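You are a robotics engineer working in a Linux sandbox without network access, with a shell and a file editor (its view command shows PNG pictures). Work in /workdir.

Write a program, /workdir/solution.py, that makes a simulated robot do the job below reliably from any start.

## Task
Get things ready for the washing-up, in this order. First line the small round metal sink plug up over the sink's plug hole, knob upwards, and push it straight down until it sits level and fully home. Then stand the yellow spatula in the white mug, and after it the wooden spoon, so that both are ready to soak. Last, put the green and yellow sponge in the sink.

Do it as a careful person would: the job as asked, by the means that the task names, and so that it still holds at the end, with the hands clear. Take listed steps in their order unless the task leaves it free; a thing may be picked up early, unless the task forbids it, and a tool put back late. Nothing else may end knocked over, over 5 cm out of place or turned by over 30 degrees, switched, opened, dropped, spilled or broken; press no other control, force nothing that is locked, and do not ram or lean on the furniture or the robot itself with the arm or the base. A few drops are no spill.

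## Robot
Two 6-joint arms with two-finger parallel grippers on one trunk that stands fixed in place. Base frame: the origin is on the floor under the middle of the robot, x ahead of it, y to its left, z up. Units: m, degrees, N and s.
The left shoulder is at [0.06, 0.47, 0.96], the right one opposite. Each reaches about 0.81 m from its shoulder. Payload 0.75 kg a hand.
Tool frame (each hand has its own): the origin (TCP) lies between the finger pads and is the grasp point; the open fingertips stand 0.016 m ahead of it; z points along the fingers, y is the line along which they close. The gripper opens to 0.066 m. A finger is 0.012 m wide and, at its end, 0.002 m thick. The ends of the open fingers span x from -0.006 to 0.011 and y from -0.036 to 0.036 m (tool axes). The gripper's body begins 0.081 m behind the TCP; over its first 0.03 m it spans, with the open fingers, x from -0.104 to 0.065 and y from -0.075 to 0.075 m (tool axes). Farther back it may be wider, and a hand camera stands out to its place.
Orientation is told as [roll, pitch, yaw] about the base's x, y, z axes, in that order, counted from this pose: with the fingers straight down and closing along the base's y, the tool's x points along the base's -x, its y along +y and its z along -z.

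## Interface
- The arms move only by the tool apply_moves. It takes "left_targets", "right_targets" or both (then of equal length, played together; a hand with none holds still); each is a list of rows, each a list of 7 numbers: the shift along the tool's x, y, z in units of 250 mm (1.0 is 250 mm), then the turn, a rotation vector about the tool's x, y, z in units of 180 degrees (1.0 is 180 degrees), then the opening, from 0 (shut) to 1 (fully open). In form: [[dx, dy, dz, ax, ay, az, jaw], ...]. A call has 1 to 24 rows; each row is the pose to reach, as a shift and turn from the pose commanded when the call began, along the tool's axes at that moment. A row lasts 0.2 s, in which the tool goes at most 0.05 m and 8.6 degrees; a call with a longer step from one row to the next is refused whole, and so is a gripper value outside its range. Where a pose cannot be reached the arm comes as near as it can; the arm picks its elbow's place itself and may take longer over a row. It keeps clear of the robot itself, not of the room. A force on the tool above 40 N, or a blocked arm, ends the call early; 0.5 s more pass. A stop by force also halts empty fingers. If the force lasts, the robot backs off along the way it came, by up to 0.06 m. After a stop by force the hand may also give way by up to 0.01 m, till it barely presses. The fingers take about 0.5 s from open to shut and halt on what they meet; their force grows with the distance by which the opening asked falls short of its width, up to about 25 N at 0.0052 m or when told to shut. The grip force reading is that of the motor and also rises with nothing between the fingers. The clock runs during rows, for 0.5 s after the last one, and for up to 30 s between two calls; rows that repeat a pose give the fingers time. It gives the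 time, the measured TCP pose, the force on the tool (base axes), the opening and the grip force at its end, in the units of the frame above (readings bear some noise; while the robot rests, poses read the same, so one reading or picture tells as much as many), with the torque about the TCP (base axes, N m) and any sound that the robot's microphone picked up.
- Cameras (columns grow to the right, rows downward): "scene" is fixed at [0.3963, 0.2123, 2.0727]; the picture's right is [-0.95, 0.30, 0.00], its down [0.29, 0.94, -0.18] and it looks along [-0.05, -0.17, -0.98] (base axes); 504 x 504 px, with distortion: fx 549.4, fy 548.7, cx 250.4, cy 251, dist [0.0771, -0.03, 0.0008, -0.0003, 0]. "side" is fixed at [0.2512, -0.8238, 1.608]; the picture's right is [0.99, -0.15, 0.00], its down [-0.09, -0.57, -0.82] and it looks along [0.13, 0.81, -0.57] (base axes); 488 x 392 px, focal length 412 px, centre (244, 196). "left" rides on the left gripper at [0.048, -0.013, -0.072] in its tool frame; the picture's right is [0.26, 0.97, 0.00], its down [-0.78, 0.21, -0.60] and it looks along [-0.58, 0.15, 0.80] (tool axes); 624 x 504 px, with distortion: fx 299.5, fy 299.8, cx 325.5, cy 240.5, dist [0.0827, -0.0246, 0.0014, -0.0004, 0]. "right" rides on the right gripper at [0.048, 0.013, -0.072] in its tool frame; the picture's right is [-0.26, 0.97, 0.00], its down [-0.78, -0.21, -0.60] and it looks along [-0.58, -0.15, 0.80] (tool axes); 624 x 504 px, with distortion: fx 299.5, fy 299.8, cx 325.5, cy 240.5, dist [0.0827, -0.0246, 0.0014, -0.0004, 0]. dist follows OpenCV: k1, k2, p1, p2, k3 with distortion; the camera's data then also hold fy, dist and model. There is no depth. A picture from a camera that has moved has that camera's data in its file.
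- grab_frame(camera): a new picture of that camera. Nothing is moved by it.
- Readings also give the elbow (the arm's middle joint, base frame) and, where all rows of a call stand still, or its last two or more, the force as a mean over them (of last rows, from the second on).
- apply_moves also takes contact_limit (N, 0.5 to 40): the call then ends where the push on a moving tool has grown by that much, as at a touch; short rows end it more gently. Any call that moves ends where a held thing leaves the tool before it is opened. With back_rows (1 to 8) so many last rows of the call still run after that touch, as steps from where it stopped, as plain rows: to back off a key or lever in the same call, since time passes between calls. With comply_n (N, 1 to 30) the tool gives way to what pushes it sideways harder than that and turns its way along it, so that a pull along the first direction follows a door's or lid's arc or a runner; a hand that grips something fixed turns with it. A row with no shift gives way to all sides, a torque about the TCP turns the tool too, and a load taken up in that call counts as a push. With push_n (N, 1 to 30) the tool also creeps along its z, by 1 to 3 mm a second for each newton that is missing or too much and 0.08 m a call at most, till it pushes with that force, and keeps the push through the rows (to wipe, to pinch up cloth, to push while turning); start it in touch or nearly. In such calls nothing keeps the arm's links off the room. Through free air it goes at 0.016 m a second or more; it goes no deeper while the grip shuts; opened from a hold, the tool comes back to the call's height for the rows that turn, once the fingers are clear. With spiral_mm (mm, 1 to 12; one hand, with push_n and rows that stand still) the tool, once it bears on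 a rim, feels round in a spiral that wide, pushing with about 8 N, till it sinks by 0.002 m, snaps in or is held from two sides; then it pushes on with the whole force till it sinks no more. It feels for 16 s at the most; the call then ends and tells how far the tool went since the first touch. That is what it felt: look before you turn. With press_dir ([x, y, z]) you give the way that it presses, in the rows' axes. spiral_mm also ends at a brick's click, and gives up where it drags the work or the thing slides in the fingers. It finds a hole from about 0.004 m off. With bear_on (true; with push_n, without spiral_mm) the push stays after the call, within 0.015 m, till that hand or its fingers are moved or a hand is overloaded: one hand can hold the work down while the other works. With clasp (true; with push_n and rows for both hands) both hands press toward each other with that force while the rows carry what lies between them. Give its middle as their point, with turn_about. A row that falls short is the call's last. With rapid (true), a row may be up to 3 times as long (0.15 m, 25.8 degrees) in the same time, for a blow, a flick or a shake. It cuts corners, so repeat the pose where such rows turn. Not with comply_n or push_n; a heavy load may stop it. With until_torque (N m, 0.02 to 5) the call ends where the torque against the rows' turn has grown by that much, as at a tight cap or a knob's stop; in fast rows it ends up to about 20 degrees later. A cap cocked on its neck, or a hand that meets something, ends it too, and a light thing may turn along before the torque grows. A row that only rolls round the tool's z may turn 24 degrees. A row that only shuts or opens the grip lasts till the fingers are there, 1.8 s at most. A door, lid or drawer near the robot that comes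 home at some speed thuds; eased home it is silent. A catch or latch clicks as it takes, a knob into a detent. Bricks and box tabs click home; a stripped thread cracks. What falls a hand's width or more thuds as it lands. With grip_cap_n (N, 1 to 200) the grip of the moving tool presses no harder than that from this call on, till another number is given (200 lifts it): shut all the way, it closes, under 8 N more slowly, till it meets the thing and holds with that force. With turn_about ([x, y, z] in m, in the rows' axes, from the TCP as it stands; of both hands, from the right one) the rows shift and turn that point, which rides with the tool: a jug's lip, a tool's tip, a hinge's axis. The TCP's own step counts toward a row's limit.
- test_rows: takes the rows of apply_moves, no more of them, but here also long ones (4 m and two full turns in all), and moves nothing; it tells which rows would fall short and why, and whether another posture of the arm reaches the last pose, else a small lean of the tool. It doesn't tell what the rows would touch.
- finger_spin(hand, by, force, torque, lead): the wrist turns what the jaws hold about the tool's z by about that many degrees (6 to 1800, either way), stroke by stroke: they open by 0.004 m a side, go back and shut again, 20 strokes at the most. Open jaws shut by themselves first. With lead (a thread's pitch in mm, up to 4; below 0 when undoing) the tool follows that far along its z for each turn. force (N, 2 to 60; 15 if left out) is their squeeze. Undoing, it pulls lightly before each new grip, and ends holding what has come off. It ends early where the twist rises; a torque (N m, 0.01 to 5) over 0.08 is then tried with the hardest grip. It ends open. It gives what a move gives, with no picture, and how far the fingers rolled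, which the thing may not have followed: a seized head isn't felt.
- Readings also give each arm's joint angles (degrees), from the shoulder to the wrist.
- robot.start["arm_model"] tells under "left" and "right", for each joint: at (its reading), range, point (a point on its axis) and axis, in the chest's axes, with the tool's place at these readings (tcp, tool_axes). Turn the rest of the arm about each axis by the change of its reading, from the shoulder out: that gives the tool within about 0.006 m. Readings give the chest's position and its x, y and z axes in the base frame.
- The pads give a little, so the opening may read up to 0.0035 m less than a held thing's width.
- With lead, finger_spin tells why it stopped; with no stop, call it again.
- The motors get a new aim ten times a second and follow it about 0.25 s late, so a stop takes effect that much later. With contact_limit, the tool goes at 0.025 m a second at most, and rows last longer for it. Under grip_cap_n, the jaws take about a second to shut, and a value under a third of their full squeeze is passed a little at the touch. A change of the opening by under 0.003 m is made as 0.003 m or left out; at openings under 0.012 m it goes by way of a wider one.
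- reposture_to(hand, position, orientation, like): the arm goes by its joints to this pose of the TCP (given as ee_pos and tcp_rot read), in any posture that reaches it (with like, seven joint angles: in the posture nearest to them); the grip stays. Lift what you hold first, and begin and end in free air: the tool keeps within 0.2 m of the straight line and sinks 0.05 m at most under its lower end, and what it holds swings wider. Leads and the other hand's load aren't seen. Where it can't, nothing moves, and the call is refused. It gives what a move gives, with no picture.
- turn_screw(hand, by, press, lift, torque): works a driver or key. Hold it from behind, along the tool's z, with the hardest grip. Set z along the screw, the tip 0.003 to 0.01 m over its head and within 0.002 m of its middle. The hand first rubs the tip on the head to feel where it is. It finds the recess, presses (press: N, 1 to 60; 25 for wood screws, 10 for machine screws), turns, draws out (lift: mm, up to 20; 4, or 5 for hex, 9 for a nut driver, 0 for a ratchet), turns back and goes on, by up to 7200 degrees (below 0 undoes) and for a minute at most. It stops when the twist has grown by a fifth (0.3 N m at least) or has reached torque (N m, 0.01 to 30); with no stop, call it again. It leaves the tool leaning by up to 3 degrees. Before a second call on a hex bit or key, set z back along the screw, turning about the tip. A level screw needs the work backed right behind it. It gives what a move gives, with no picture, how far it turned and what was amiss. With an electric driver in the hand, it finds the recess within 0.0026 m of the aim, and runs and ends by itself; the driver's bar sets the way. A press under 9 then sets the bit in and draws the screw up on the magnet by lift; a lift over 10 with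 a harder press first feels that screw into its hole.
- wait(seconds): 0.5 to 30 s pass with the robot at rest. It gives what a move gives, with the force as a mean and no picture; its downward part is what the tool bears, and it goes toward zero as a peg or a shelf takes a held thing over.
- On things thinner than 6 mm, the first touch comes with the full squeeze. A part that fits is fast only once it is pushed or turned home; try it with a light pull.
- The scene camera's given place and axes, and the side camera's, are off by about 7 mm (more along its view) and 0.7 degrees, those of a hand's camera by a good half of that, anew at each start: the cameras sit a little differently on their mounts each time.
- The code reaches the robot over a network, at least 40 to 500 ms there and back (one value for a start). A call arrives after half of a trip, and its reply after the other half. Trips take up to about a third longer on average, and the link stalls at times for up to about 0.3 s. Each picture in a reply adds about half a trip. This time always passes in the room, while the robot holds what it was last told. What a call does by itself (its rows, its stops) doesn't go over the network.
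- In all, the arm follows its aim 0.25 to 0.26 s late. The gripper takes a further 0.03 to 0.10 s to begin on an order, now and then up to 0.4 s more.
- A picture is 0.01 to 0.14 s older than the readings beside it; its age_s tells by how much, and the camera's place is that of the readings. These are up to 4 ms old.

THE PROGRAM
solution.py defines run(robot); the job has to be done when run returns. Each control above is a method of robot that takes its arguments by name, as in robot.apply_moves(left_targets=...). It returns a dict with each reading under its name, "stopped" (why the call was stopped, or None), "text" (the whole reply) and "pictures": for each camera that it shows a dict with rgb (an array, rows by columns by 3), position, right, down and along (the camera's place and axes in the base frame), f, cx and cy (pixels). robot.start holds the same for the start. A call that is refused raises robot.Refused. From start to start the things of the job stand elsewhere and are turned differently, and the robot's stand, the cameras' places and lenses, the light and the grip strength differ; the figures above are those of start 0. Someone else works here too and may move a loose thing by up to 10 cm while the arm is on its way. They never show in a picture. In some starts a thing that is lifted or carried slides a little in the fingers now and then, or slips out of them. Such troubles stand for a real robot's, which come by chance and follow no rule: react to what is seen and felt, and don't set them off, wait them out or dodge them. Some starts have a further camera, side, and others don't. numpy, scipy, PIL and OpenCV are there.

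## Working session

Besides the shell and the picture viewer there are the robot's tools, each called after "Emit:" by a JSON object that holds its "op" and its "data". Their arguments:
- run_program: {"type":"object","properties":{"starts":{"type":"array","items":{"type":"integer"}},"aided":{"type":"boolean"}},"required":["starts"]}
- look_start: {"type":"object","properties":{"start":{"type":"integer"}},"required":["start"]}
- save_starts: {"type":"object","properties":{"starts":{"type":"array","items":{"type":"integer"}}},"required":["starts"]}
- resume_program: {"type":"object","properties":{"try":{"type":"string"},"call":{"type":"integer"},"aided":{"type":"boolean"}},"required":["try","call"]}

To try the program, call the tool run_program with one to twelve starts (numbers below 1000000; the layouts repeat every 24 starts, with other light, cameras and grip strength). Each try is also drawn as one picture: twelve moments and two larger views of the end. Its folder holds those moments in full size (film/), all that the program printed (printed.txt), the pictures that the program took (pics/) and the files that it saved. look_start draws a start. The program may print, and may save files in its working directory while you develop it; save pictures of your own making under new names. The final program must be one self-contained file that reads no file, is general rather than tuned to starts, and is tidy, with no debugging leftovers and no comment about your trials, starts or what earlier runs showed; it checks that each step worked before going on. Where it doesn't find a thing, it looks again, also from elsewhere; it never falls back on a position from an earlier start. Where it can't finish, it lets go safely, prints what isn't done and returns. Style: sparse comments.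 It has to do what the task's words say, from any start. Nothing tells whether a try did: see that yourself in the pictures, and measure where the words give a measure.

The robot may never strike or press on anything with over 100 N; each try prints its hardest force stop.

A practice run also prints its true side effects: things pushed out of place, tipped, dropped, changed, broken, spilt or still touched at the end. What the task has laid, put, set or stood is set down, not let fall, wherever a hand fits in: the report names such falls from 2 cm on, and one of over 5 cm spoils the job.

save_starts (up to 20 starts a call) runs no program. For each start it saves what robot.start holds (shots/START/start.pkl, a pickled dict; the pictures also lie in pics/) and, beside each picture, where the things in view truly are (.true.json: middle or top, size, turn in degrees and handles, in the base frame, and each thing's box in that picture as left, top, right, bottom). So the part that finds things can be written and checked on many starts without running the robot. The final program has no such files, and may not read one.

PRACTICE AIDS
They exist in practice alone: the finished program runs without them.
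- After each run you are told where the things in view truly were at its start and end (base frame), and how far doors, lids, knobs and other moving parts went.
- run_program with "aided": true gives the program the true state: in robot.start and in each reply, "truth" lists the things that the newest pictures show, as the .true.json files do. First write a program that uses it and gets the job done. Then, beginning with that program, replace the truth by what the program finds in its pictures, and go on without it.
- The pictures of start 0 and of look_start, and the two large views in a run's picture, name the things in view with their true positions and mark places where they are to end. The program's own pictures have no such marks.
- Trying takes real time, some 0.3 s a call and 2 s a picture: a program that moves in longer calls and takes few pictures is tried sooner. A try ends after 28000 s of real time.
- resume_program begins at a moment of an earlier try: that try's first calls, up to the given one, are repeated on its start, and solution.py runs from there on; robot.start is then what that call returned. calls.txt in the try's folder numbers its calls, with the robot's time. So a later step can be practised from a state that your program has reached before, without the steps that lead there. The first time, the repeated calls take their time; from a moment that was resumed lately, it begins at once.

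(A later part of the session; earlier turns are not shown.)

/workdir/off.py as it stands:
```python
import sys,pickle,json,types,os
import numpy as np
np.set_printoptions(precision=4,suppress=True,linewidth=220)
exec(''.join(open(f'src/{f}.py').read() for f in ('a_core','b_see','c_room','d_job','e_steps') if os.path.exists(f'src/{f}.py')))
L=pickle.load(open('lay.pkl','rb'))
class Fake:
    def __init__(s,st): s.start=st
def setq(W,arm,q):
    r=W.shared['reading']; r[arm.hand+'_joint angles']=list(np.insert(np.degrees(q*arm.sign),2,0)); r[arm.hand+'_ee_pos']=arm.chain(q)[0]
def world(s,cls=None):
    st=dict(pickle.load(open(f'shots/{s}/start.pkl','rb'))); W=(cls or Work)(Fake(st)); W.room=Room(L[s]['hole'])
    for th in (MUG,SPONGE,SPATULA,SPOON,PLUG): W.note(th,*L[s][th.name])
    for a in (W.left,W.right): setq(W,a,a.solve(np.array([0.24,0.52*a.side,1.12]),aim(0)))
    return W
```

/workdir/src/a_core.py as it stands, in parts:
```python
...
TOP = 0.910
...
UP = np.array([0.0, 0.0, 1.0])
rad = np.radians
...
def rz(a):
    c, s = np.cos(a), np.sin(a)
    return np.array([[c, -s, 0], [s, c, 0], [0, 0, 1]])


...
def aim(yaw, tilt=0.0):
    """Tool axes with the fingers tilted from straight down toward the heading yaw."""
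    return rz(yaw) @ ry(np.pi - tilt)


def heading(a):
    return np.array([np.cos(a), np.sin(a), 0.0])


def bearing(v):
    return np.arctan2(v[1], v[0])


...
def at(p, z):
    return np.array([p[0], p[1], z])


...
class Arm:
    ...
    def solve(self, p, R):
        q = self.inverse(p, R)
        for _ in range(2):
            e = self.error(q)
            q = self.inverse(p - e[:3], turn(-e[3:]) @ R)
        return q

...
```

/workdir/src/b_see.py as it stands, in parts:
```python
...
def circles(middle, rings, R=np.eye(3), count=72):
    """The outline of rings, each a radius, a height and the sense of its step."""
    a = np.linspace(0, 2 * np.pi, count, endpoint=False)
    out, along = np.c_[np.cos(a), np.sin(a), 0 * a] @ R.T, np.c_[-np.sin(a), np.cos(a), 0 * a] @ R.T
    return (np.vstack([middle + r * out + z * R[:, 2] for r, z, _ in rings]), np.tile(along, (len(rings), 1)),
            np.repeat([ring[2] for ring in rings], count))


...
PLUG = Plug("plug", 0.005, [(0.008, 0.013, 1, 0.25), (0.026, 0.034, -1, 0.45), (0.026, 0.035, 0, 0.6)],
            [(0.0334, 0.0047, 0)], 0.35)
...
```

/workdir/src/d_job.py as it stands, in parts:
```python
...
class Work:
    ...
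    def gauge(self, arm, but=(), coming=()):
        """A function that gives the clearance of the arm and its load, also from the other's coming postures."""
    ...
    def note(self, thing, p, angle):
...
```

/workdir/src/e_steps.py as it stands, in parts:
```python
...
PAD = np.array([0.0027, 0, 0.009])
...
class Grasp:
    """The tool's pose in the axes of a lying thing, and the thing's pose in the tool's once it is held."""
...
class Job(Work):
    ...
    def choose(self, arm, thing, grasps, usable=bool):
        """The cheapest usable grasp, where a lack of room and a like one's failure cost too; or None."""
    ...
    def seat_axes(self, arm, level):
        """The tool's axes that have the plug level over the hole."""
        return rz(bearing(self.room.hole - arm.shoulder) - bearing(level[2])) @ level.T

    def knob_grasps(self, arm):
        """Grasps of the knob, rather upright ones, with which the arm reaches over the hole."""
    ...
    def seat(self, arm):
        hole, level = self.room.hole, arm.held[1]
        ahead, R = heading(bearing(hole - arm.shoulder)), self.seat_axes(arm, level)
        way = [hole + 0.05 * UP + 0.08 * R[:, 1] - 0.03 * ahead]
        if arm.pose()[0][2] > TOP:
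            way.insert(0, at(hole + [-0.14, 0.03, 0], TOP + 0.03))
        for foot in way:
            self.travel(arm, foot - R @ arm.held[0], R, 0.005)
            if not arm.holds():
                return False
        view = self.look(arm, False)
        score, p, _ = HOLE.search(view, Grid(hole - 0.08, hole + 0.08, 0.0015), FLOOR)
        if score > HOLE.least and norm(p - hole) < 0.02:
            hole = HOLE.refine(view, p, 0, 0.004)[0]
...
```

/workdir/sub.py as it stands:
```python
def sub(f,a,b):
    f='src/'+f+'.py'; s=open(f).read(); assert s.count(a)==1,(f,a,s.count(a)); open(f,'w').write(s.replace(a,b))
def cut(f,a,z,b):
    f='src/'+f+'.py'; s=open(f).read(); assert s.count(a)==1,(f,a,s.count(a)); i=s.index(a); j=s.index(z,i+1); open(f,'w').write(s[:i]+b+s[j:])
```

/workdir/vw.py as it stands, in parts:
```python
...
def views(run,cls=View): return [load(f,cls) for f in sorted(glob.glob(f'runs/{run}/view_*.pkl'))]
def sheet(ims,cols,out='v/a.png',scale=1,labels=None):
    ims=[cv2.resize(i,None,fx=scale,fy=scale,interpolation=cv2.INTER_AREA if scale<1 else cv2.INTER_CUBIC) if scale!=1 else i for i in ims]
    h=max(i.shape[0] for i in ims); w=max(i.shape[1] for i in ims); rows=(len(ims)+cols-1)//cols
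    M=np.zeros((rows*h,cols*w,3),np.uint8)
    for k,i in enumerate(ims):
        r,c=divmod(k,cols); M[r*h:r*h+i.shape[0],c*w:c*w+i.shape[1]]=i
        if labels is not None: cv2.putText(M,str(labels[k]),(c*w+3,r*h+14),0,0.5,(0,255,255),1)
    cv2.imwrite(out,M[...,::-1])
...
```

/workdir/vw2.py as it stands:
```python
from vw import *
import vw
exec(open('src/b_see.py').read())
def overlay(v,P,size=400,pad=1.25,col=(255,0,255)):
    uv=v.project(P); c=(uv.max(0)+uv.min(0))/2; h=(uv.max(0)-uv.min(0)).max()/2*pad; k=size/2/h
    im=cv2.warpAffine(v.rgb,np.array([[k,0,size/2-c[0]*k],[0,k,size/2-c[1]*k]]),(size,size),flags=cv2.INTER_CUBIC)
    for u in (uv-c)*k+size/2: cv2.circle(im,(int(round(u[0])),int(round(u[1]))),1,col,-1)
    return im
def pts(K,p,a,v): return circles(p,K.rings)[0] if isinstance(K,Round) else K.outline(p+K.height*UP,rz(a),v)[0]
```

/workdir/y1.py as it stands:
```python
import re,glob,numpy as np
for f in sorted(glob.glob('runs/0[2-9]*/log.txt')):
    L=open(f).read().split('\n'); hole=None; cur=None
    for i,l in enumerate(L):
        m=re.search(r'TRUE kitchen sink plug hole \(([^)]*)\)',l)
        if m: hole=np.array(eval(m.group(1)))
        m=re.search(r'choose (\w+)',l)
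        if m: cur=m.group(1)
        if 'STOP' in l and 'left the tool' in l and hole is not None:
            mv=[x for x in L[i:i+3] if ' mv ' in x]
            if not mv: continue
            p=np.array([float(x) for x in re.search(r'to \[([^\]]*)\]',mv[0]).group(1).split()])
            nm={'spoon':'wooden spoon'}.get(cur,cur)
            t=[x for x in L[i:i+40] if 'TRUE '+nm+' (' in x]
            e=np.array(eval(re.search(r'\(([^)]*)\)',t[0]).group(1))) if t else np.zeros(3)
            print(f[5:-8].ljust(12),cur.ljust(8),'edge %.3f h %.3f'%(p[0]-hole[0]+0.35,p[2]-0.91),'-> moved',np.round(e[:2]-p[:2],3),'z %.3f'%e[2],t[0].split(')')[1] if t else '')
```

Emit:
{"op": "run_program", "data": {"starts": [84,88,89,90,91,92,93,94,95,96,97,98], "aided": true}}

```text
start 84: the program ran to its end; ended at 340 s after 199 calls; force stops 0; side effects: none; picture: runs/040_start84/film.png
truly, at the start (base frame, m): plug middle [0.323, -0.152, 0.923], turned -105.0 degrees; kitchen sink plug hole top [0.623, -0.211, 0.74], turned -90.0 degrees; spatula middle [0.4, 0.267, 0.913], turned -90.0 degrees; mug middle [0.456, 0.081, 0.957], turned -152.0 degrees; wooden spoon middle [0.321, 0.123, 0.918], turned 83.0 degrees; sponge middle [0.334, -0.281, 0.926]; sink bowl inside top [0.593, -0.211, 0.74], turned -90.0 degrees; kettle lid middle [0.671, 0.264, 1.125], turned to -0.0 degrees (shut 0.0, open 82.0); kettle switch middle [0.573, 0.212, 0.948], turned to 0.0 degrees (shut 0.0, open 14.0); tap spout middle [0.75, -0.211, 1.182], turned to 0.0 degrees (shut 0.0, open 60.0)
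truly, at the end (base frame, m): plug middle [0.624, -0.215, 0.753], turned -122.0 degrees; kitchen sink plug hole top [0.623, -0.211, 0.74], turned -90.0 degrees; spatula middle [0.505, 0.078, 1.013], turned -19.0 degrees; mug middle [0.456, 0.081, 0.957], turned -152.0 degrees; wooden spoon middle [0.428, 0.106, 1.061], turned -21.0 degrees; sponge middle [0.518, -0.147, 0.756]; sink bowl inside top [0.593, -0.211, 0.74], turned -90.0 degrees; milk pan middle [0.414, -0.832, 1.007], turned 160.0 degrees
truly, parts that move: kettle lid turns from 0 (shut) to 82 (open) degrees: -0 at the start, -0 to -0 on the way, -0 at the end; kettle switch turns from 0 (shut) to 14 (open) degrees: 0 at the start, 0 to 0 on the way, 0 at the end; tap spout turns from 0 (shut) to 60 (open) degrees: 0 at the start, 0 to 0 on the way, 0 at the end; top kitchen unit drawer slides from 0 (shut) to 475 (open) mm: 0 at the start, 0 to 0 on the way, 0 at the end; tap lever turns from 0 (shut) to 40 (open) degrees: 0 at the start, 0 to 0 on the way, 0 at the end; second kitchen unit drawer slides from 0 (shut) to 475 (open) mm: 0 at the start, 0 to 0 on the way, 0 at the end; kitchen unit sink cupboard door turns from 0 (shut) to 94 (open) degrees: 0 at the start, 0 to 0 on the way, 0 at the end; third kitchen unit drawer slides from 0 (shut) to 475 (open) mm: 0 at the start, 0 to 0 on the way, 0 at the end
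All done.

start 88: the program ran to its end; ended at 339 s after 178 calls; force stops 1, the hardest at 40 N; side effects: none; picture: runs/040_start88/film.png
truly, at the start (base frame, m): plug middle [0.321, -0.029, 0.923], turned 117.0 degrees; kitchen sink plug hole top [0.623, -0.11, 0.74], turned -90.0 degrees; spatula middle [0.421, 0.286, 0.913], turned 87.0 degrees; mug middle [0.52, 0.254, 0.957], turned 82.0 degrees; wooden spoon middle [0.301, 0.234, 0.918], turned -89.0 degrees; sponge middle [0.326, -0.227, 0.926]; sink bowl inside top [0.593, -0.11, 0.74], turned -90.0 degrees; milk pan middle [0.414, -0.732, 1.007], turned 160.0 degrees; kettle switch middle [0.573, 0.313, 0.948], turned to 0.0 degrees (shut 0.0, open 14.0)
truly, at the end (base frame, m): plug middle [0.625, -0.108, 0.753], turned 91.0 degrees; kitchen sink plug hole top [0.623, -0.11, 0.74], turned -90.0 degrees; spatula middle [0.553, 0.232, 1.012], turned -7.0 degrees; mug middle [0.52, 0.254, 0.957], turned 82.0 degrees; wooden spoon middle [0.474, 0.243, 1.062], turned -6.0 degrees; sponge middle [0.502, -0.075, 0.756]; sink bowl inside top [0.593, -0.11, 0.74], turned -90.0 degrees; milk pan middle [0.414, -0.732, 1.007], turned 160.0 degrees
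truly, parts that move: kettle switch turns from 0 (shut) to 14 (open) degrees: 0 at the start, 0 to 0 on the way, 0 at the end; top kitchen unit drawer slides from 0 (shut) to 475 (open) mm: 0 at the start, 0 to 0 on the way, 0 at the end; tap spout turns from 0 (shut) to 60 (open) degrees: 0 at the start, 0 to 0 on the way, 0 at the end; tap lever turns from 0 (shut) to 40 (open) degrees: 0 at the start, 0 to 0 on the way, 0 at the end; second kitchen unit drawer slides from 0 (shut) to 475 (open) mm: 0 at the start, 0 to 0 on the way, 0 at the end; kitchen unit sink cupboard door turns from 0 (shut) to 94 (open) degrees: 0 at the start, 0 to 0 on the way, 0 at the end; kettle lid turns from 0 (shut) to 82 (open) degrees: -0 at the start, -0 to -0 on the way, -0 at the end; third kitchen unit drawer slides from 0 (shut) to 475 (open) mm: 0 at the start, 0 to 0 on the way, 0 at the end
All done.

start 89: the program ran to its end; ended at 366 s after 206 calls; force stops 0; side effects: none; picture: runs/040_start89/film.png
truly, at the start (base frame, m): plug middle [0.266, -0.176, 0.923], turned 42.0 degrees; kitchen sink plug hole top [0.573, -0.261, 0.74], turned -90.0 degrees; spatula middle [0.372, 0.242, 0.913], turned 89.0 degrees; mug middle [0.407, 0.042, 0.957], turned 3.0 degrees; wooden spoon middle [0.28, 0.1, 0.918], turned -90.0 degrees; sponge middle [0.265, -0.34, 0.926]; sink bowl inside top [0.543, -0.261, 0.74], turned -90.0 degrees; tap spout middle [0.7, -0.261, 1.182], turned to 0.0 degrees (shut 0.0, open 60.0); kettle lid middle [0.621, 0.214, 1.125], turned to -0.0 degrees (shut 0.0, open 82.0); kettle switch middle [0.523, 0.162, 0.948], turned to 0.0 degrees (shut 0.0, open 14.0)
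truly, at the end (base frame, m): plug middle [0.572, -0.261, 0.753], turned 24.0 degrees; kitchen sink plug hole top [0.573, -0.261, 0.74], turned -90.0 degrees; spatula middle [0.419, 0.024, 1.012], turned -30.0 degrees; mug middle [0.407, 0.042, 0.957], turned 3.0 degrees; wooden spoon middle [0.349, 0.059, 1.063], turned -28.0 degrees; sponge middle [0.471, -0.195, 0.756]; sink bowl inside top [0.543, -0.261, 0.74], turned -90.0 degrees; milk pan middle [0.364, -0.882, 1.007], turned 160.0 degrees
truly, parts that move: tap spout turns from 0 (shut) to 60 (open) degrees: 0 at the start, 0 to 0 on the way, 0 at the end; kettle lid turns from 0 (shut) to 82 (open) degrees: -0 at the start, -0 to -0 on the way, -0 at the end; kettle switch turns from 0 (shut) to 14 (open) degrees: 0 at the start, 0 to 0 on the way, 0 at the end; top kitchen unit drawer slides from 0 (shut) to 475 (open) mm: 0 at the start, 0 to 0 on the way, 0 at the end; tap lever turns from 0 (shut) to 40 (open) degrees: 0 at the start, 0 to 0 on the way, 0 at the end; second kitchen unit drawer slides from 0 (shut) to 475 (open) mm: 0 at the start, 0 to 0 on the way, 0 at the end; kitchen unit sink cupboard door turns from 0 (shut) to 94 (open) degrees: 0 at the start, 0 to 0 on the way, 0 at the end
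All done.

start 90: the program ran to its end; ended at 306 s after 193 calls; force stops 0; side effects: none; picture: runs/040_start90/film.png
truly, at the start (base frame, m): plug middle [0.312, -0.144, 0.923], turned -120.0 degrees; kitchen sink plug hole top [0.623, -0.21, 0.74], turned -90.0 degrees; spatula middle [0.4, 0.268, 0.913], turned -90.0 degrees; mug middle [0.501, 0.289, 0.957], turned -70.0 degrees; wooden spoon middle [0.33, 0.15, 0.918], turned -90.0 degrees; sponge middle [0.314, -0.279, 0.926]; sink bowl inside top [0.593, -0.21, 0.74], turned -90.0 degrees; kettle switch middle [0.573, 0.213, 0.948], turned to 0.0 degrees (shut 0.0, open 14.0); kettle lid middle [0.671, 0.265, 1.125], turned to -0.0 degrees (shut 0.0, open 82.0); milk pan middle [0.414, -0.832, 1.007], turned 160.0 degrees
truly, at the end (base frame, m): plug middle [0.622, -0.211, 0.753], turned -148.0 degrees; kitchen sink plug hole top [0.623, -0.21, 0.74], turned -90.0 degrees; spatula middle [0.529, 0.306, 1.017], turned 0.0 degrees; mug middle [0.501, 0.289, 0.957], turned -70.0 degrees; wooden spoon middle [0.442, 0.301, 1.054], turned 4.0 degrees; sponge middle [0.525, -0.144, 0.756]; sink bowl inside top [0.593, -0.21, 0.74], turned -90.0 degrees; milk pan middle [0.414, -0.832, 1.007], turned 160.0 degrees
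truly, parts that move: kettle switch turns from 0 (shut) to 14 (open) degrees: 0 at the start, 0 to 0 on the way, 0 at the end; kettle lid turns from 0 (shut) to 82 (open) degrees: -0 at the start, -0 to -0 on the way, -0 at the end; top kitchen unit drawer slides from 0 (shut) to 475 (open) mm: 0 at the start, 0 to 0 on the way, 0 at the end; tap spout turns from 0 (shut) to 60 (open) degrees: 0 at the start, 0 to 0 on the way, 0 at the end; tap lever turns from 0 (shut) to 40 (open) degrees: 0 at the start, 0 to 0 on the way, 0 at the end; second kitchen unit drawer slides from 0 (shut) to 475 (open) mm: 0 at the start, 0 to 0 on the way, 0 at the end; kitchen unit sink cupboard door turns from 0 (shut) to 94 (open) degrees: 0 at the start, 0 to 0 on the way, 0 at the end; wall cupboard light button slides from 0 (shut) to 2 (open) mm: -0 at the start, -0 to -0 on the way, -0 at the end
All done.

start 91: the program ran to its end; ended at 306 s after 189 calls; force stops 0; side effects: none; picture: runs/040_start91/film.png
truly, at the start (base frame, m): plug middle [0.391, -0.117, 0.925], turned -180.0 degrees; kitchen sink plug hole top [0.673, -0.16, 0.74], turned -90.0 degrees; spatula middle [0.45, 0.318, 0.913], turned -90.0 degrees; mug middle [0.546, 0.303, 0.957], turned -173.0 degrees; wooden spoon middle [0.383, 0.145, 0.918], turned -93.0 degrees; sponge middle [0.379, -0.307, 0.93]; sink bowl inside top [0.643, -0.16, 0.74], turned -90.0 degrees; milk pan middle [0.464, -0.782, 1.007], turned 160.0 degrees
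truly, at the end (base frame, m): plug middle [0.673, -0.162, 0.753], turned 167.0 degrees; kitchen sink plug hole top [0.673, -0.16, 0.74], turned -90.0 degrees; spatula middle [0.598, 0.309, 1.013], turned 6.0 degrees; mug middle [0.546, 0.303, 0.957], turned -173.0 degrees; wooden spoon middle [0.517, 0.3, 1.062], turned 2.0 degrees; sponge middle [0.578, -0.091, 0.756]; sink bowl inside top [0.643, -0.16, 0.74], turned -90.0 degrees; milk pan middle [0.464, -0.782, 1.007], turned 160.0 degrees
truly, parts that move: kettle switch turns from 0 (shut) to 14 (open) degrees: 0 at the start, 0 to 0 on the way, 0 at the end; top kitchen unit drawer slides from 0 (shut) to 475 (open) mm: 0 at the start, 0 to 0 on the way, 0 at the end; tap spout turns from 0 (shut) to 60 (open) degrees: 0 at the start, 0 to 0 on the way, 0 at the end; tap lever turns from 0 (shut) to 40 (open) degrees: 0 at the start, 0 to 0 on the way, 0 at the end; second kitchen unit drawer slides from 0 (shut) to 475 (open) mm: 0 at the start, 0 to 0 on the way, 0 at the end; kitchen unit sink cupboard door turns from 0 (shut) to 94 (open) degrees: 0 at the start, 0 to 0 on the way, 0 at the end; kettle lid turns from 0 (shut) to 82 (open) degrees: -0 at the start, -0 to -0 on the way, -0 at the end; third kitchen unit drawer slides from 0 (shut) to 475 (open) mm: 0 at the start, 0 to 0 on the way, 0 at the end
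All done.

start 92: the program ran to its end; ended at 69 s after 41 calls; force stops 0; side effects: run sink drain1 plug was dropped, not set down; run sink drain1 plug was not pressed home; picture: runs/040_start92/film.png
truly, at the start (base frame, m): plug middle [0.27, -0.064, 0.923], turned 3.0 degrees; kitchen sink plug hole top [0.573, -0.16, 0.74], turned -90.0 degrees; spatula middle [0.389, 0.42, 0.913], turned -175.0 degrees; mug middle [0.469, 0.097, 0.957], turned -64.0 degrees; wooden spoon middle [0.333, 0.177, 0.919], turned 84.0 degrees; sponge middle [0.273, -0.241, 0.926]; sink bowl inside top [0.543, -0.16, 0.74], turned -90.0 degrees; milk pan middle [0.364, -0.782, 1.007], turned 160.0 degrees; kettle switch middle [0.523, 0.263, 0.948], turned to 0.0 degrees (shut 0.0, open 14.0); kettle lid middle [0.621, 0.315, 1.125], turned to -0.0 degrees (shut 0.0, open 82.0); kettle middle [0.62, 0.287, 1.024], turned -90.0 degrees
truly, at the end (base frame, m): plug middle [0.408, -0.114, 0.753], turned -43.0 degrees; kitchen sink plug hole top [0.573, -0.16, 0.74], turned -90.0 degrees; spatula middle [0.389, 0.42, 0.913], turned -175.0 degrees; mug middle [0.469, 0.097, 0.957], turned -64.0 degrees; wooden spoon middle [0.333, 0.177, 0.919], turned 84.0 degrees; sponge middle [0.273, -0.241, 0.926]; sink bowl inside top [0.543, -0.16, 0.74], turned -90.0 degrees; milk pan middle [0.364, -0.782, 1.007], turned 160.0 degrees; kettle switch middle [0.523, 0.263, 0.948], turned to 0.0 degrees (shut 0.0, open 14.0); kettle lid middle [0.621, 0.315, 1.125], turned to -0.0 degrees (shut 0.0, open 82.0)
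truly, parts that move: kettle switch turns from 0 (shut) to 14 (open) degrees: 0 at the start, 0 to 0 on the way, 0 at the end; kettle lid turns from 0 (shut) to 82 (open) degrees: -0 at the start, -0 to -0 on the way, -0 at the end; top kitchen unit drawer slides from 0 (shut) to 475 (open) mm: 0 at the start, 0 to 0 on the way, 0 at the end; tap spout turns from 0 (shut) to 60 (open) degrees: 0 at the start, 0 to 0 on the way, 0 at the end; tap lever turns from 0 (shut) to 40 (open) degrees: 0 at the start, 0 to 0 on the way, 0 at the end
Stopped: there is no room to take hold of the plug
Not done: plug in the plug hole, spatula in the mug, wooden spoon in the mug, sponge in the sink

start 93: the program ran to its end; ended at 299 s after 195 calls; force stops 0; side effects: none; picture: runs/040_start93/film.png
truly, at the start (base frame, m): plug middle [0.287, -0.16, 0.925], turned 168.0 degrees; kitchen sink plug hole top [0.573, -0.26, 0.74], turned -90.0 degrees; spatula middle [0.35, 0.218, 0.913], turned -90.0 degrees; mug middle [0.459, 0.116, 0.957], turned 74.0 degrees; wooden spoon middle [0.272, 0.137, 0.918], turned -88.0 degrees; sponge middle [0.273, -0.359, 0.926]; sink bowl inside top [0.543, -0.26, 0.74], turned -90.0 degrees; kettle lid middle [0.621, 0.215, 1.125], turned to -0.0 degrees (shut 0.0, open 82.0); tap spout middle [0.7, -0.26, 1.182], turned to 0.0 degrees (shut 0.0, open 60.0)
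truly, at the end (base frame, m): plug middle [0.571, -0.261, 0.753], turned 131.0 degrees; kitchen sink plug hole top [0.573, -0.26, 0.74], turned -90.0 degrees; spatula middle [0.488, 0.09, 1.011], turned -16.0 degrees; mug middle [0.459, 0.116, 0.957], turned 74.0 degrees; wooden spoon middle [0.412, 0.113, 1.063], turned -20.0 degrees; sponge middle [0.472, -0.194, 0.756]; sink bowl inside top [0.543, -0.26, 0.74], turned -90.0 degrees; milk pan middle [0.364, -0.882, 1.007], turned 160.0 degrees
truly, parts that move: kettle lid turns from 0 (shut) to 82 (open) degrees: -0 at the start, -0 to -0 on the way, -0 at the end; tap spout turns from 0 (shut) to 60 (open) degrees: 0 at the start, 0 to 0 on the way, 0 at the end; kettle switch turns from 0 (shut) to 14 (open) degrees: 0 at the start, 0 to 0 on the way, 0 at the end; top kitchen unit drawer slides from 0 (shut) to 475 (open) mm: 0 at the start, 0 to 0 on the way, 0 at the end; tap lever turns from 0 (shut) to 40 (open) degrees: 0 at the start, 0 to 0 on the way, 0 at the end; second kitchen unit drawer slides from 0 (shut) to 475 (open) mm: 0 at the start, 0 to 0 on the way, 0 at the end; kitchen unit sink cupboard door turns from 0 (shut) to 94 (open) degrees: 0 at the start, 0 to 0 on the way, 0 at the end; third kitchen unit drawer slides from 0 (shut) to 475 (open) mm: 0 at the start, 0 to 0 on the way, 0 at the end
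All done.

start 94: the program ran to its end; ended at 318 s after 200 calls; force stops 0; side effects: none; picture: runs/040_start94/film.png
truly, at the start (base frame, m): plug middle [0.262, -0.099, 0.923], turned 17.0 degrees; kitchen sink plug hole top [0.573, -0.21, 0.74], turned -90.0 degrees; spatula middle [0.423, 0.251, 0.913], turned 42.0 degrees; mug middle [0.417, 0.07, 0.957], turned 107.0 degrees; wooden spoon middle [0.258, 0.153, 0.918], turned -91.0 degrees; sponge middle [0.268, -0.259, 0.927]; sink bowl inside top [0.543, -0.21, 0.74], turned -90.0 degrees; kettle lid middle [0.621, 0.265, 1.125], turned to -0.0 degrees (shut 0.0, open 82.0); kettle switch middle [0.523, 0.213, 0.948], turned to 0.0 degrees (shut 0.0, open 14.0); kettle middle [0.62, 0.237, 1.024], turned -90.0 degrees
truly, at the end (base frame, m): plug middle [0.571, -0.211, 0.753], turned -12.0 degrees; kitchen sink plug hole top [0.573, -0.21, 0.74], turned -90.0 degrees; spatula middle [0.454, 0.04, 1.011], turned -22.0 degrees; mug middle [0.417, 0.07, 0.957], turned 107.0 degrees; wooden spoon middle [0.384, 0.068, 1.064], turned -23.0 degrees; sponge middle [0.47, -0.147, 0.756]; sink bowl inside top [0.543, -0.21, 0.74], turned -90.0 degrees; milk pan middle [0.364, -0.832, 1.007], turned 160.0 degrees
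truly, parts that move: kettle lid turns from 0 (shut) to 82 (open) degrees: -0 at the start, -0 to -0 on the way, -0 at the end; kettle switch turns from 0 (shut) to 14 (open) degrees: 0 at the start, 0 to 0 on the way, 0 at the end; top kitchen unit drawer slides from 0 (shut) to 475 (open) mm: 0 at the start, 0 to 0 on the way, 0 at the end; tap spout turns from 0 (shut) to 60 (open) degrees: 0 at the start, 0 to 0 on the way, 0 at the end; tap lever turns from 0 (shut) to 40 (open) degrees: 0 at the start, 0 to 0 on the way, 0 at the end; second kitchen unit drawer slides from 0 (shut) to 475 (open) mm: 0 at the start, 0 to 0 on the way, 0 at the end; kitchen unit sink cupboard door turns from 0 (shut) to 94 (open) degrees: 0 at the start, 0 to 0 on the way, 0 at the end
All done.

start 95: the program ran to its end; ended at 290 s after 178 calls; force stops 0; side effects: none; picture: runs/040_start95/film.png
truly, at the start (base frame, m): plug middle [0.323, -0.215, 0.923], turned 25.0 degrees; kitchen sink plug hole top [0.623, -0.21, 0.74], turned -90.0 degrees; spatula middle [0.37, 0.27, 0.913], turned -99.0 degrees; mug middle [0.48, 0.318, 0.957], turned 66.0 degrees; wooden spoon middle [0.406, 0.078, 0.918], turned 176.0 degrees; sponge middle [0.33, -0.396, 0.926]; sink bowl inside top [0.593, -0.21, 0.74], turned -90.0 degrees; kettle lid middle [0.671, 0.265, 1.125], turned to -0.0 degrees (shut 0.0, open 82.0); kettle switch middle [0.573, 0.213, 0.948], turned to 0.0 degrees (shut 0.0, open 14.0)
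truly, at the end (base frame, m): plug middle [0.622, -0.211, 0.753], turned 6.0 degrees; kitchen sink plug hole top [0.623, -0.21, 0.74], turned -90.0 degrees; spatula middle [0.504, 0.286, 1.013], turned -21.0 degrees; mug middle [0.48, 0.318, 0.957], turned 66.0 degrees; wooden spoon middle [0.441, 0.335, 1.062], turned -47.0 degrees; sponge middle [0.511, -0.145, 0.756]; sink bowl inside top [0.593, -0.21, 0.74], turned -90.0 degrees; milk pan middle [0.414, -0.832, 1.007], turned 160.0 degrees
truly, parts that move: kettle lid turns from 0 (shut) to 82 (open) degrees: -0 at the start, -0 to -0 on the way, -0 at the end; kettle switch turns from 0 (shut) to 14 (open) degrees: 0 at the start, 0 to 0 on the way, 0 at the end; top kitchen unit drawer slides from 0 (shut) to 475 (open) mm: 0 at the start, 0 to 0 on the way, 0 at the end; tap spout turns from 0 (shut) to 60 (open) degrees: 0 at the start, 0 to 0 on the way, 0 at the end; tap lever turns from 0 (shut) to 40 (open) degrees: 0 at the start, 0 to 0 on the way, 0 at the end; second kitchen unit drawer slides from 0 (shut) to 475 (open) mm: 0 at the start, 0 to 0 on the way, 0 at the end; kitchen unit sink cupboard door turns from 0 (shut) to 94 (open) degrees: 0 at the start, 0 to 0 on the way, 0 at the end; wall cupboard light button slides from 0 (shut) to 2 (open) mm: -0 at the start, -0 to -0 on the way, -0 at the end
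All done.

start 96: the program ran to its end; ended at 335 s after 193 calls; force stops 0; side effects: none; picture: runs/040_start96/film.png
truly, at the start (base frame, m): plug middle [0.339, -0.052, 0.925], turned 3.0 degrees; kitchen sink plug hole top [0.623, -0.211, 0.74], turned -90.0 degrees; spatula middle [0.4, 0.267, 0.913], turned -90.0 degrees; mug middle [0.5, 0.263, 0.957], turned 60.0 degrees; wooden spoon middle [0.33, 0.15, 0.918], turned -90.0 degrees; sponge middle [0.318, -0.344, 0.927]; sink bowl inside top [0.593, -0.211, 0.74], turned -90.0 degrees; kettle lid middle [0.671, 0.264, 1.125], turned to -0.0 degrees (shut 0.0, open 82.0); kettle switch middle [0.573, 0.212, 0.948], turned to 0.0 degrees (shut 0.0, open 14.0)
truly, at the end (base frame, m): plug middle [0.621, -0.21, 0.753], turned -27.0 degrees; kitchen sink plug hole top [0.623, -0.211, 0.74], turned -90.0 degrees; spatula middle [0.525, 0.246, 1.009], turned -4.0 degrees; mug middle [0.5, 0.263, 0.957], turned 60.0 degrees; wooden spoon middle [0.453, 0.248, 1.065], turned 3.0 degrees; sponge middle [0.507, -0.148, 0.756]; sink bowl inside top [0.593, -0.211, 0.74], turned -90.0 degrees; milk pan middle [0.414, -0.832, 1.007], turned 160.0 degrees
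truly, parts that move: kettle lid turns from 0 (shut) to 82 (open) degrees: -0 at the start, -0 to -0 on the way, -0 at the end; kettle switch turns from 0 (shut) to 14 (open) degrees: 0 at the start, 0 to 0 on the way, 0 at the end; top kitchen unit drawer slides from 0 (shut) to 475 (open) mm: 0 at the start, 0 to 0 on the way, 0 at the end; tap spout turns from 0 (shut) to 60 (open) degrees: 0 at the start, 0 to 0 on the way, 0 at the end; tap lever turns from 0 (shut) to 40 (open) degrees: 0 at the start, 0 to 0 on the way, 0 at the end; second kitchen unit drawer slides from 0 (shut) to 475 (open) mm: 0 at the start, 0 to 0 on the way, 0 at the end; kitchen unit sink cupboard door turns from 0 (shut) to 94 (open) degrees: 0 at the start, 0 to 0 on the way, 0 at the end
All done.

start 97: the program ran to its end; ended at 345 s after 236 calls; force stops 0; side effects: none; picture: runs/040_start97/film.png
truly, at the start (base frame, m): plug middle [0.366, -0.044, 0.923], turned -104.0 degrees; kitchen sink plug hole top [0.673, -0.16, 0.74], turned -90.0 degrees; spatula middle [0.486, 0.394, 0.913], turned -180.0 degrees; mug middle [0.52, 0.189, 0.957], turned 123.0 degrees; wooden spoon middle [0.361, 0.181, 0.918], turned 90.0 degrees; sponge middle [0.366, -0.314, 0.926]; sink bowl inside top [0.643, -0.16, 0.74], turned -90.0 degrees
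truly, at the end (base frame, m): plug middle [0.673, -0.163, 0.753], turned -116.0 degrees; kitchen sink plug hole top [0.673, -0.16, 0.74], turned -90.0 degrees; spatula middle [0.564, 0.168, 1.013], turned -10.0 degrees; mug middle [0.52, 0.189, 0.957], turned 123.0 degrees; wooden spoon middle [0.482, 0.182, 1.061], turned -12.0 degrees; sponge middle [0.57, -0.094, 0.756]; sink bowl inside top [0.643, -0.16, 0.74], turned -90.0 degrees; milk pan middle [0.464, -0.782, 1.007], turned 160.0 degrees
truly, parts that move: kettle switch turns from 0 (shut) to 14 (open) degrees: 0 at the start, 0 to 0 on the way, 0 at the end; top kitchen unit drawer slides from 0 (shut) to 475 (open) mm: 0 at the start, 0 to 0 on the way, 0 at the end; tap spout turns from 0 (shut) to 60 (open) degrees: 0 at the start, 0 to 0 on the way, 0 at the end; tap lever turns from 0 (shut) to 40 (open) degrees: 0 at the start, 0 to 0 on the way, 0 at the end; second kitchen unit drawer slides from 0 (shut) to 475 (open) mm: 0 at the start, 0 to 0 on the way, 0 at the end; kitchen unit sink cupboard door turns from 0 (shut) to 94 (open) degrees: 0 at the start, 0 to 0 on the way, 0 at the end; kettle lid turns from 0 (shut) to 82 (open) degrees: -0 at the start, -0 to -0 on the way, -0 at the end
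All done.

start 98: the program ran to its end; ended at 279 s after 187 calls; force stops 1, the hardest at 40 N; side effects: none; picture: runs/040_start98/film.png
truly, at the start (base frame, m): plug middle [0.323, -0.105, 0.923], turned 161.0 degrees; kitchen sink plug hole top [0.623, -0.21, 0.74], turned -90.0 degrees; spatula middle [0.418, 0.352, 0.913], turned -173.0 degrees; mug middle [0.496, 0.236, 0.957], turned -102.0 degrees; wooden spoon middle [0.33, 0.15, 0.918], turned -90.0 degrees; sponge middle [0.324, -0.269, 0.926]; sink bowl inside top [0.593, -0.21, 0.74], turned -90.0 degrees; kettle lid middle [0.671, 0.265, 1.125], turned to -0.0 degrees (shut 0.0, open 82.0); kettle switch middle [0.573, 0.213, 0.948], turned to 0.0 degrees (shut 0.0, open 14.0); milk pan middle [0.414, -0.832, 1.007], turned 160.0 degrees
truly, at the end (base frame, m): plug middle [0.624, -0.21, 0.753], turned 132.0 degrees; kitchen sink plug hole top [0.623, -0.21, 0.74], turned -90.0 degrees; spatula middle [0.535, 0.248, 1.013], turned -11.0 degrees; mug middle [0.496, 0.236, 0.957], turned -102.0 degrees; wooden spoon middle [0.454, 0.26, 1.061], turned -11.0 degrees; sponge middle [0.503, -0.145, 0.756]; sink bowl inside top [0.593, -0.21, 0.74], turned -90.0 degrees; milk pan middle [0.414, -0.832, 1.007], turned 160.0 degrees
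truly, parts that move: kettle lid turns from 0 (shut) to 82 (open) degrees: -0 at the start, -0 to -0 on the way, -0 at the end; kettle switch turns from 0 (shut) to 14 (open) degrees: 0 at the start, 0 to 0 on the way, 0 at the end; top kitchen unit drawer slides from 0 (shut) to 475 (open) mm: 0 at the start, 0 to 0 on the way, 0 at the end; tap spout turns from 0 (shut) to 60 (open) degrees: 0 at the start, 0 to 0 on the way, 0 at the end; tap lever turns from 0 (shut) to 40 (open) degrees: 0 at the start, 0 to 0 on the way, 0 at the end; second kitchen unit drawer slides from 0 (shut) to 475 (open) mm: 0 at the start, 0 to 0 on the way, 0 at the end; kitchen unit sink cupboard door turns from 0 (shut) to 94 (open) degrees: 0 at the start, 0 to 0 on the way, 0 at the end; wall cupboard light button slides from 0 (shut) to 2 (open) mm: -0 at the start, -0 to -0 on the way, -0 at the end
All done.
```

```bash
cd /workdir && tail -32 runs/040_start92/log.txt | cut -c1-150; for s in 88 98; do echo == $s; grep -B4 -A3 "STOP" runs/040_start$s/log.txt | cut -c1-170; done; python3 y1.py | tail -8; tail -12 runs/040_start92/calls.txt | cut -c1-100; sed -n 44,52p runs/039_start82/calls.txt | cut -c1-100
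```

```text
   refine plug [ 0.2673 -0.0533  0.9072] 0 fits 0.97 seen 1.00
   confirm => True
    mv r 53.1 n 5 to [ 0.2622 -0.0637  0.9978] err [ 0.2 -0.   0.5] 0.3 q [62  9 90  1 69  0] F [2 3 6] w 0.0561 
  view 7 right t 54.2  fixed False tcp [ 0.2621 -0.0638  0.9973] innov [-0.1 -0.  -0.5] [-0.   0.1 -0. ]
   search plug 0.54 [ 0.268  -0.0533  0.9072] 0
   refine plug [ 0.2675 -0.0531  0.9085] 0 fits 0.97 seen 1.00
   confirm => True
    mv r 56.0 n 2 to [ 0.2656 -0.0556  0.9596] err [-0.4  0.5  0.2] 0.3 q [62 13 93  1 63  0] F [2 4 6] w 0.0561 
    mv r 57.4 n 1 to [ 0.2676 -0.0522  0.9393] err [-0.3  0.2  0.4] 0.2 q [62 15 95  1 59  0] F [1 4 6] w 0.0561 
   grip right (0,) -> 0.0197 force 19.5
    mv r 61.7 n 3 to [ 0.2685 -0.0526  0.9809] err [ 0.6 -0.4 -3.3] 0.3 q [62 13 89  0 67  0] F [-1 -1 -9] w 0.0197 
   pick => True
   route right margin 0.000
      | heard: thud
      | stopped in row 7 (right hand): the held thing left the tool; the commanded pose is now the measured one
  STOP right 64.3 stopped in row 7 (right hand): the held thing left the tool; the commanded pose is now the measured one
    mv r 64.3 n 4 to [ 0.4241 -0.1117  0.9747] err [-1.9  1.6  3.5] 0.9 q [44 22 77 -2 70 11] F [9 9 5] w 0.0 stopped in row 7 (right hand): the held 
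   seat => FAILED
      TRUE plug (0.408, -0.114, 0.753) -43.0 0
  view 8 scene
   search plug 0.22 [0.3437 0.0226 0.91  ] 0
   spot => FAILED
   route right margin 0.000
    mv r 68.6 n 20 to [ 0.2388 -0.5182  1.1205] err [-1.2  1.9  0.6] 0.2 q [-22 -31 106   1 105 -21] F [10 -1  8] w 0.0 
  view 9 scene
   search plug 0.23 [0.3437 0.0227 0.91  ] 0
   spot => FAILED
   search plug 0.32 [0.5817 0.2847 0.91  ] 0
   search plug 0.69 [ 0.4024 -0.1011  0.74  ] 0
   refine plug [ 0.4014 -0.1008  0.74  ] 0 fits 0.96 seen 1.00
   spot => True
cpu 15.950664490000001
== 88
   confirm => True
    mv l 153.4 n 1 to [0.4284 0.3046 0.941 ] err [0.7 0.5 1. ] 0.3 q [ -8   7 108 -28  64  95] F [1 0 5] w 0.0361 
    mv l 154.9 n 1 to [0.4285 0.3044 0.9282] err [0.7 0.3 1.3] 0.5 q [ -8   8 109 -28  62  95] F [ 3  4 15] w 0.0354 
      | stopped in row 1 (left hand): the force on the tool passed its limit at 40 N (the readings are from after the stop); the commanded pose is now the measured one
  STOP left 155.9 stopped in row 1 (left hand): the force on the tool passed its limit at 40 N (the readings are from after the stop); the commanded pose is now the measu
   grip left (0,) -> 0.0115 force 32.7
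    mv l 160.8 n 3 to [0.4303 0.3054 0.9772] err [2.  1.1 3.7] 0.9 q [ -8   4 104 -26  69  91] F [ 2 -1 -9] w 0.0115 
   pick => True
== 98
    mv l 124.9 n 1 to [0.4189 0.3393 0.9304] err [ 0.9 -0.4  3.4] 0.5 q [-23  -1 121  17  42 -40] F [-1  1 19] w 0.0351 
    mv l 126.1 n 1 to [0.4189 0.3394 0.9305] err [ 0.9 -0.2  3.4] 0.7 q [-23  -1 121  17  42 -40] F [-6  2 20] w 0.0351 
    mv l 127.3 n 1 to [0.4189 0.3395 0.9306] err [ 0.9 -0.1  3.5] 0.8 q [-23  -1 121  17  42 -41] F [-5  4 21] w 0.0351 
      | stopped in row 1 (left hand): the force on the tool passed its limit at 40 N (the readings are from after the stop); the commanded pose is now the measured one
  STOP left 128.1 stopped in row 1 (left hand): the force on the tool passed its limit at 40 N (the readings are from after the stop); the commanded pose is now the measu
   grip left (0,) -> 0.0112 force 23.9
    mv l 132.0 n 3 to [0.4204 0.3386 0.9801] err [1.6 0.3 4.6] 0.6 q [-23  -5 116  15  51 -38] F [  3  -1 -10] w 0.0112 
   pick => True
039_start83  spoon    edge 0.115 h 0.101 -> moved [-0.027 -0.014] z 0.918  -95.0 0
039_start83  spoon    edge 0.107 h 0.060 -> moved [-0.017 -0.026] z 0.918  -94.0 13
039_start83  spoon    edge 0.127 h 0.107 -> moved [-0.017 -0.021] z 0.918  -100.0 13
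040_start89  plug     edge 0.050 h 0.076 -> moved [-0.007  0.007] z 0.923  58.0 0
040_start89  spoon    edge 0.065 h 0.060 -> moved [-0.005 -0.01 ] z 0.918  -91.0 13
040_start90  spoon    edge 0.114 h 0.137 -> moved [-0.016  0.012] z 0.918  -97.0 13
040_start92  plug     edge 0.201 h 0.065 -> moved [-0.016 -0.002] z 0.753  -43.0 0
040_start93  plug     edge 0.053 h 0.075 -> moved [ 0.011 -0.003] z 0.925  163.0 3
30 53.1 s apply_moves
31 54.2 s wait
32 54.4 s grab_frame
33 56.0 s apply_moves
34 57.4 s apply_moves
35 58.9 s apply_moves
36 59.9 s apply_moves
37 61.7 s apply_moves
38 64.3 s apply_moves
39 64.5 s grab_frame
40 68.6 s apply_moves
41 68.7 s grab_frame
44 76.1 s apply_moves
45 77.1 s apply_moves
46 78.8 s apply_moves
47 81.4 s apply_moves
48 81.6 s grab_frame
49 85.5 s apply_moves
50 85.6 s grab_frame
51 87.5 s apply_moves
52 91.2 s apply_moves
```

```bash
cd /workdir && cat > z7.py <<'E'
from off import *
seen=set()
for s in range(24):
    W=world(s,Job); hole=W.room.hole; arm=W.right
    key=tuple(np.round(hole[:2],2))
    if key in seen: continue
    seen.add(key)
    g=W.choose(arm,PLUG,W.knob_grasps(arm)); W.room.loose.pop(PLUG); arm.thing,arm.held=PLUG,g.held; W.shared['reading']['right_width']=0.019
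    R=W.seat_axes(arm,g.held[1]); c=W.gauge(arm); print(s,key,'tilt %.0f'%np.degrees(np.arccos(-R[2,2])),'next',np.round(0.08*R[:,1]-0.03*heading(bearing(hole-arm.shoulder)),3)[:2])
    for x in (-0.14,-0.11,-0.09,-0.07,-0.05):
        print('   ',x,[int(1000*c(arm.solve(at(hole+[x,y,0],TOP+0.03)-R@g.held[0],R))) for y in (0,0.03,0.05,0.07)])
E
python3 z7.py; cat > z8.py <<'E'
from vw2 import *
V=views('039_start82'); ims=[]
for k in (13,14,16,17,18):
    v=V[k]; P=circles(np.array([0.518,-0.170,0.757]),[(0.034,0,0)])[0]
    ims.append(overlay(v,P[:1].repeat(2,0)+[[-.05,-.05,0],[.05,.05,0]],300,1.3))
ims.append(cv2.resize(V[18].rgb,(372,300)))
sheet(ims,3,labels=[13,14,16,17,18,18])
E
python3 z8.py
```

```text
0 (np.float64(0.62), np.float64(-0.21)) tilt 18 next [-0.061  0.06 ]
    -0.14 [46, 46, 46, 46]
    -0.11 [21, 30, 42, 55]
    -0.09 [1, 13, 27, 43]
    -0.07 [-17, 0, 15, 33]
    -0.05 [-36, -11, 7, 27]
1 (np.float64(0.67), np.float64(-0.16)) tilt 36 next [-0.063  0.058]
    -0.14 [47, 47, 47, 47]
    -0.11 [64, 66, 71, 62]
    -0.09 [45, 46, 52, 61]
    -0.07 [25, 27, 34, 45]
    -0.05 [5, 8, 17, 30]
3 (np.float64(0.57), np.float64(-0.21)) tilt 12 next [-0.063  0.058]
    -0.14 [39, 46, 46, 46]
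    -0.11 [10, 24, 38, 54]
    -0.09 [-8, 10, 26, 44]
    -0.07 [-24, 0, 18, 37]
    -0.05 [-32, -5, 14, 34]
5 (np.float64(0.67), np.float64(-0.26)) tilt 24 next [-0.054  0.066]
    -0.14 [47, 47, 47, 47]
    -0.11 [34, 39, 47, 58]
    -0.09 [14, 20, 30, 43]
    -0.07 [-5, 3, 15, 31]
    -0.05 [-25, -12, 3, 21]
6 (np.float64(0.62), np.float64(-0.26)) tilt 12 next [-0.056  0.065]
    -0.14 [35, 44, 46, 46]
    -0.11 [6, 18, 31, 46]
    -0.09 [-12, 3, 19, 36]
    -0.07 [-30, -8, 10, 29]
    -0.05 [-32, -12, 6, 26]
9 (np.float64(0.67), np.float64(-0.21)) tilt 30 next [-0.059  0.062]
    -0.14 [47, 47, 47, 47]
    -0.11 [49, 53, 59, 62]
    -0.09 [29, 34, 41, 53]
    -0.07 [9, 15, 25, 38]
    -0.05 [-10, -2, 9, 25]
16 (np.float64(0.62), np.float64(-0.11)) tilt 30 next [-0.068  0.051]
    -0.14 [47, 47, 47, 47]
    -0.11 [49, 54, 61, 62]
    -0.09 [29, 35, 43, 55]
    -0.07 [9, 16, 27, 40]
    -0.05 [-10, 0, 12, 28]
17 (np.float64(0.57), np.float64(-0.26)) tilt 12 next [-0.058  0.063]
    -0.14 [36, 45, 46, 46]
    -0.11 [7, 20, 33, 48]
    -0.09 [-11, 5, 21, 38]
    -0.07 [-28, -5, 12, 31]
    -0.05 [-32, -10, 9, 29]
20 (np.float64(0.57), np.float64(-0.16)) tilt 12 next [-0.067  0.053]
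    -0.14 [42, 46, 46, 46]
    -0.11 [13, 29, 43, 59]
    -0.09 [-4, 15, 31, 49]
    -0.07 [-20, 4, 23, 42]
    -0.05 [-29, 0, 19, 35]
```

View /workdir/v/a.png

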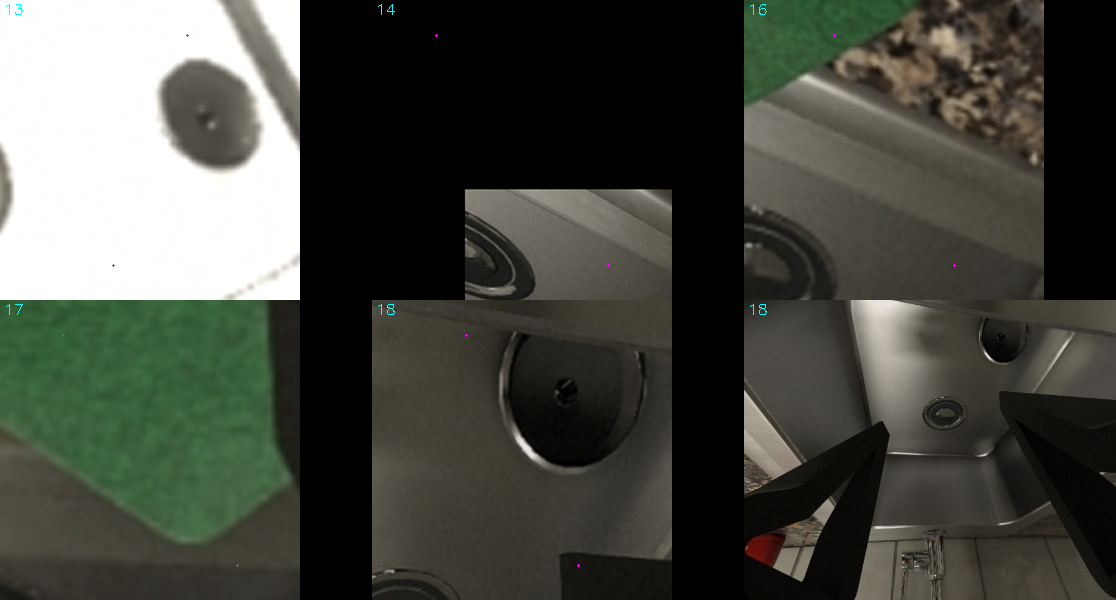

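```bash
cd /workdir && python3 - <<'E'
from sub import *
sub('e_steps',"[-0.14, 0.03, 0]","[-0.085, 0.07, 0]")
E
cat > z9.py <<'E'
from off import *
import time
def any_grasps():
    for tilt,yaw,roll in product((8,18,28,38),range(0,360,30),range(0,360,30)):
        R=aim(rad(yaw),rad(tilt))@rz(rad(roll))
        if abs(R[2,1])<0.28:
            yield Grasp(tilt/10+6*abs(R[2,1]),0.022*UP-R@PAD,R,0.044,-R[:,2],np.zeros(3),np.eye(3))
for s in (1,20):
    W=world(s,Job); hole=W.room.hole; arm=W.right; print('hole',hole); t=time.time()
    for x in (-0.17,-0.155,-0.14,-0.1,-0.05,0,0.05,0.1):
        row=''
        for y in (-0.12,-0.1,-0.06,0,0.06,0.1,0.12):
            W.note(PLUG,hole+[x,y,0],0.0)
            g=W.choose(arm,PLUG,any_grasps())
            row+=' %12s'%('-' if g is None else '%.1f/%d/%d'%(g.cost,np.degrees(np.arccos(-g.R[2,2])),np.degrees(bearing(g.R[:,2]))))
        print('%.3f'%x,row)
    print(time.time()-t)
E
python3 z9.py
```

```text
hole [ 0.673 -0.161  0.74 ]
-0.170             -            -            -            -            -            -            -
-0.155             -            -            -            -   4.2/27/119            -            -
-0.140             -            -    0.8/8/180    0.8/8/150            -            -            -
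-0.100             -   3.4/18/-59    1.6/8/-59     0.8/8/90    2.8/27/90            -            -
-0.050    2.8/27/-59   3.8/38/-30      1.5/8/0    1.8/18/29    2.8/27/29    3.8/38/59            -
0.000             -   4.2/27/-30     4.2/27/0    3.8/38/29            -            -            -
0.050             -            -            -            -            -            -            -
0.100             -            -            -            -            -            -            -
7.1402747631073
hole [ 0.573 -0.16   0.74 ]
-0.170             -  3.8/38/-150   2.8/27/180   2.8/27/180   3.8/38/150   3.8/38/150            -
-0.155   3.8/38/-120  3.8/38/-150  2.8/27/-149   2.8/27/180   2.8/27/150   3.8/38/119   3.8/38/119
-0.140   3.8/38/-120  3.8/38/-120  1.8/18/-149   1.8/18/180   1.8/18/150   3.8/38/119   3.8/38/119
-0.100    3.8/38/-90   2.8/27/-90   0.8/8/-150    0.8/8/150    0.8/8/119    2.8/27/90    3.8/38/90
-0.050    3.8/38/-90   2.8/27/-90    0.8/8/-59     0.8/8/29     0.8/8/59    2.8/27/90    3.8/38/90
0.000    3.8/38/-59   2.8/27/-59    0.8/8/-30      0.8/8/0    1.8/18/59    2.8/27/59    3.8/38/59
0.050    2.8/27/-59   3.8/38/-30   1.8/18/-30     1.8/18/0    3.8/38/29    3.8/38/59            -
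0.100             -   3.8/38/-30     2.8/27/0     3.8/38/0            -            -            -
7.039880752563477
```

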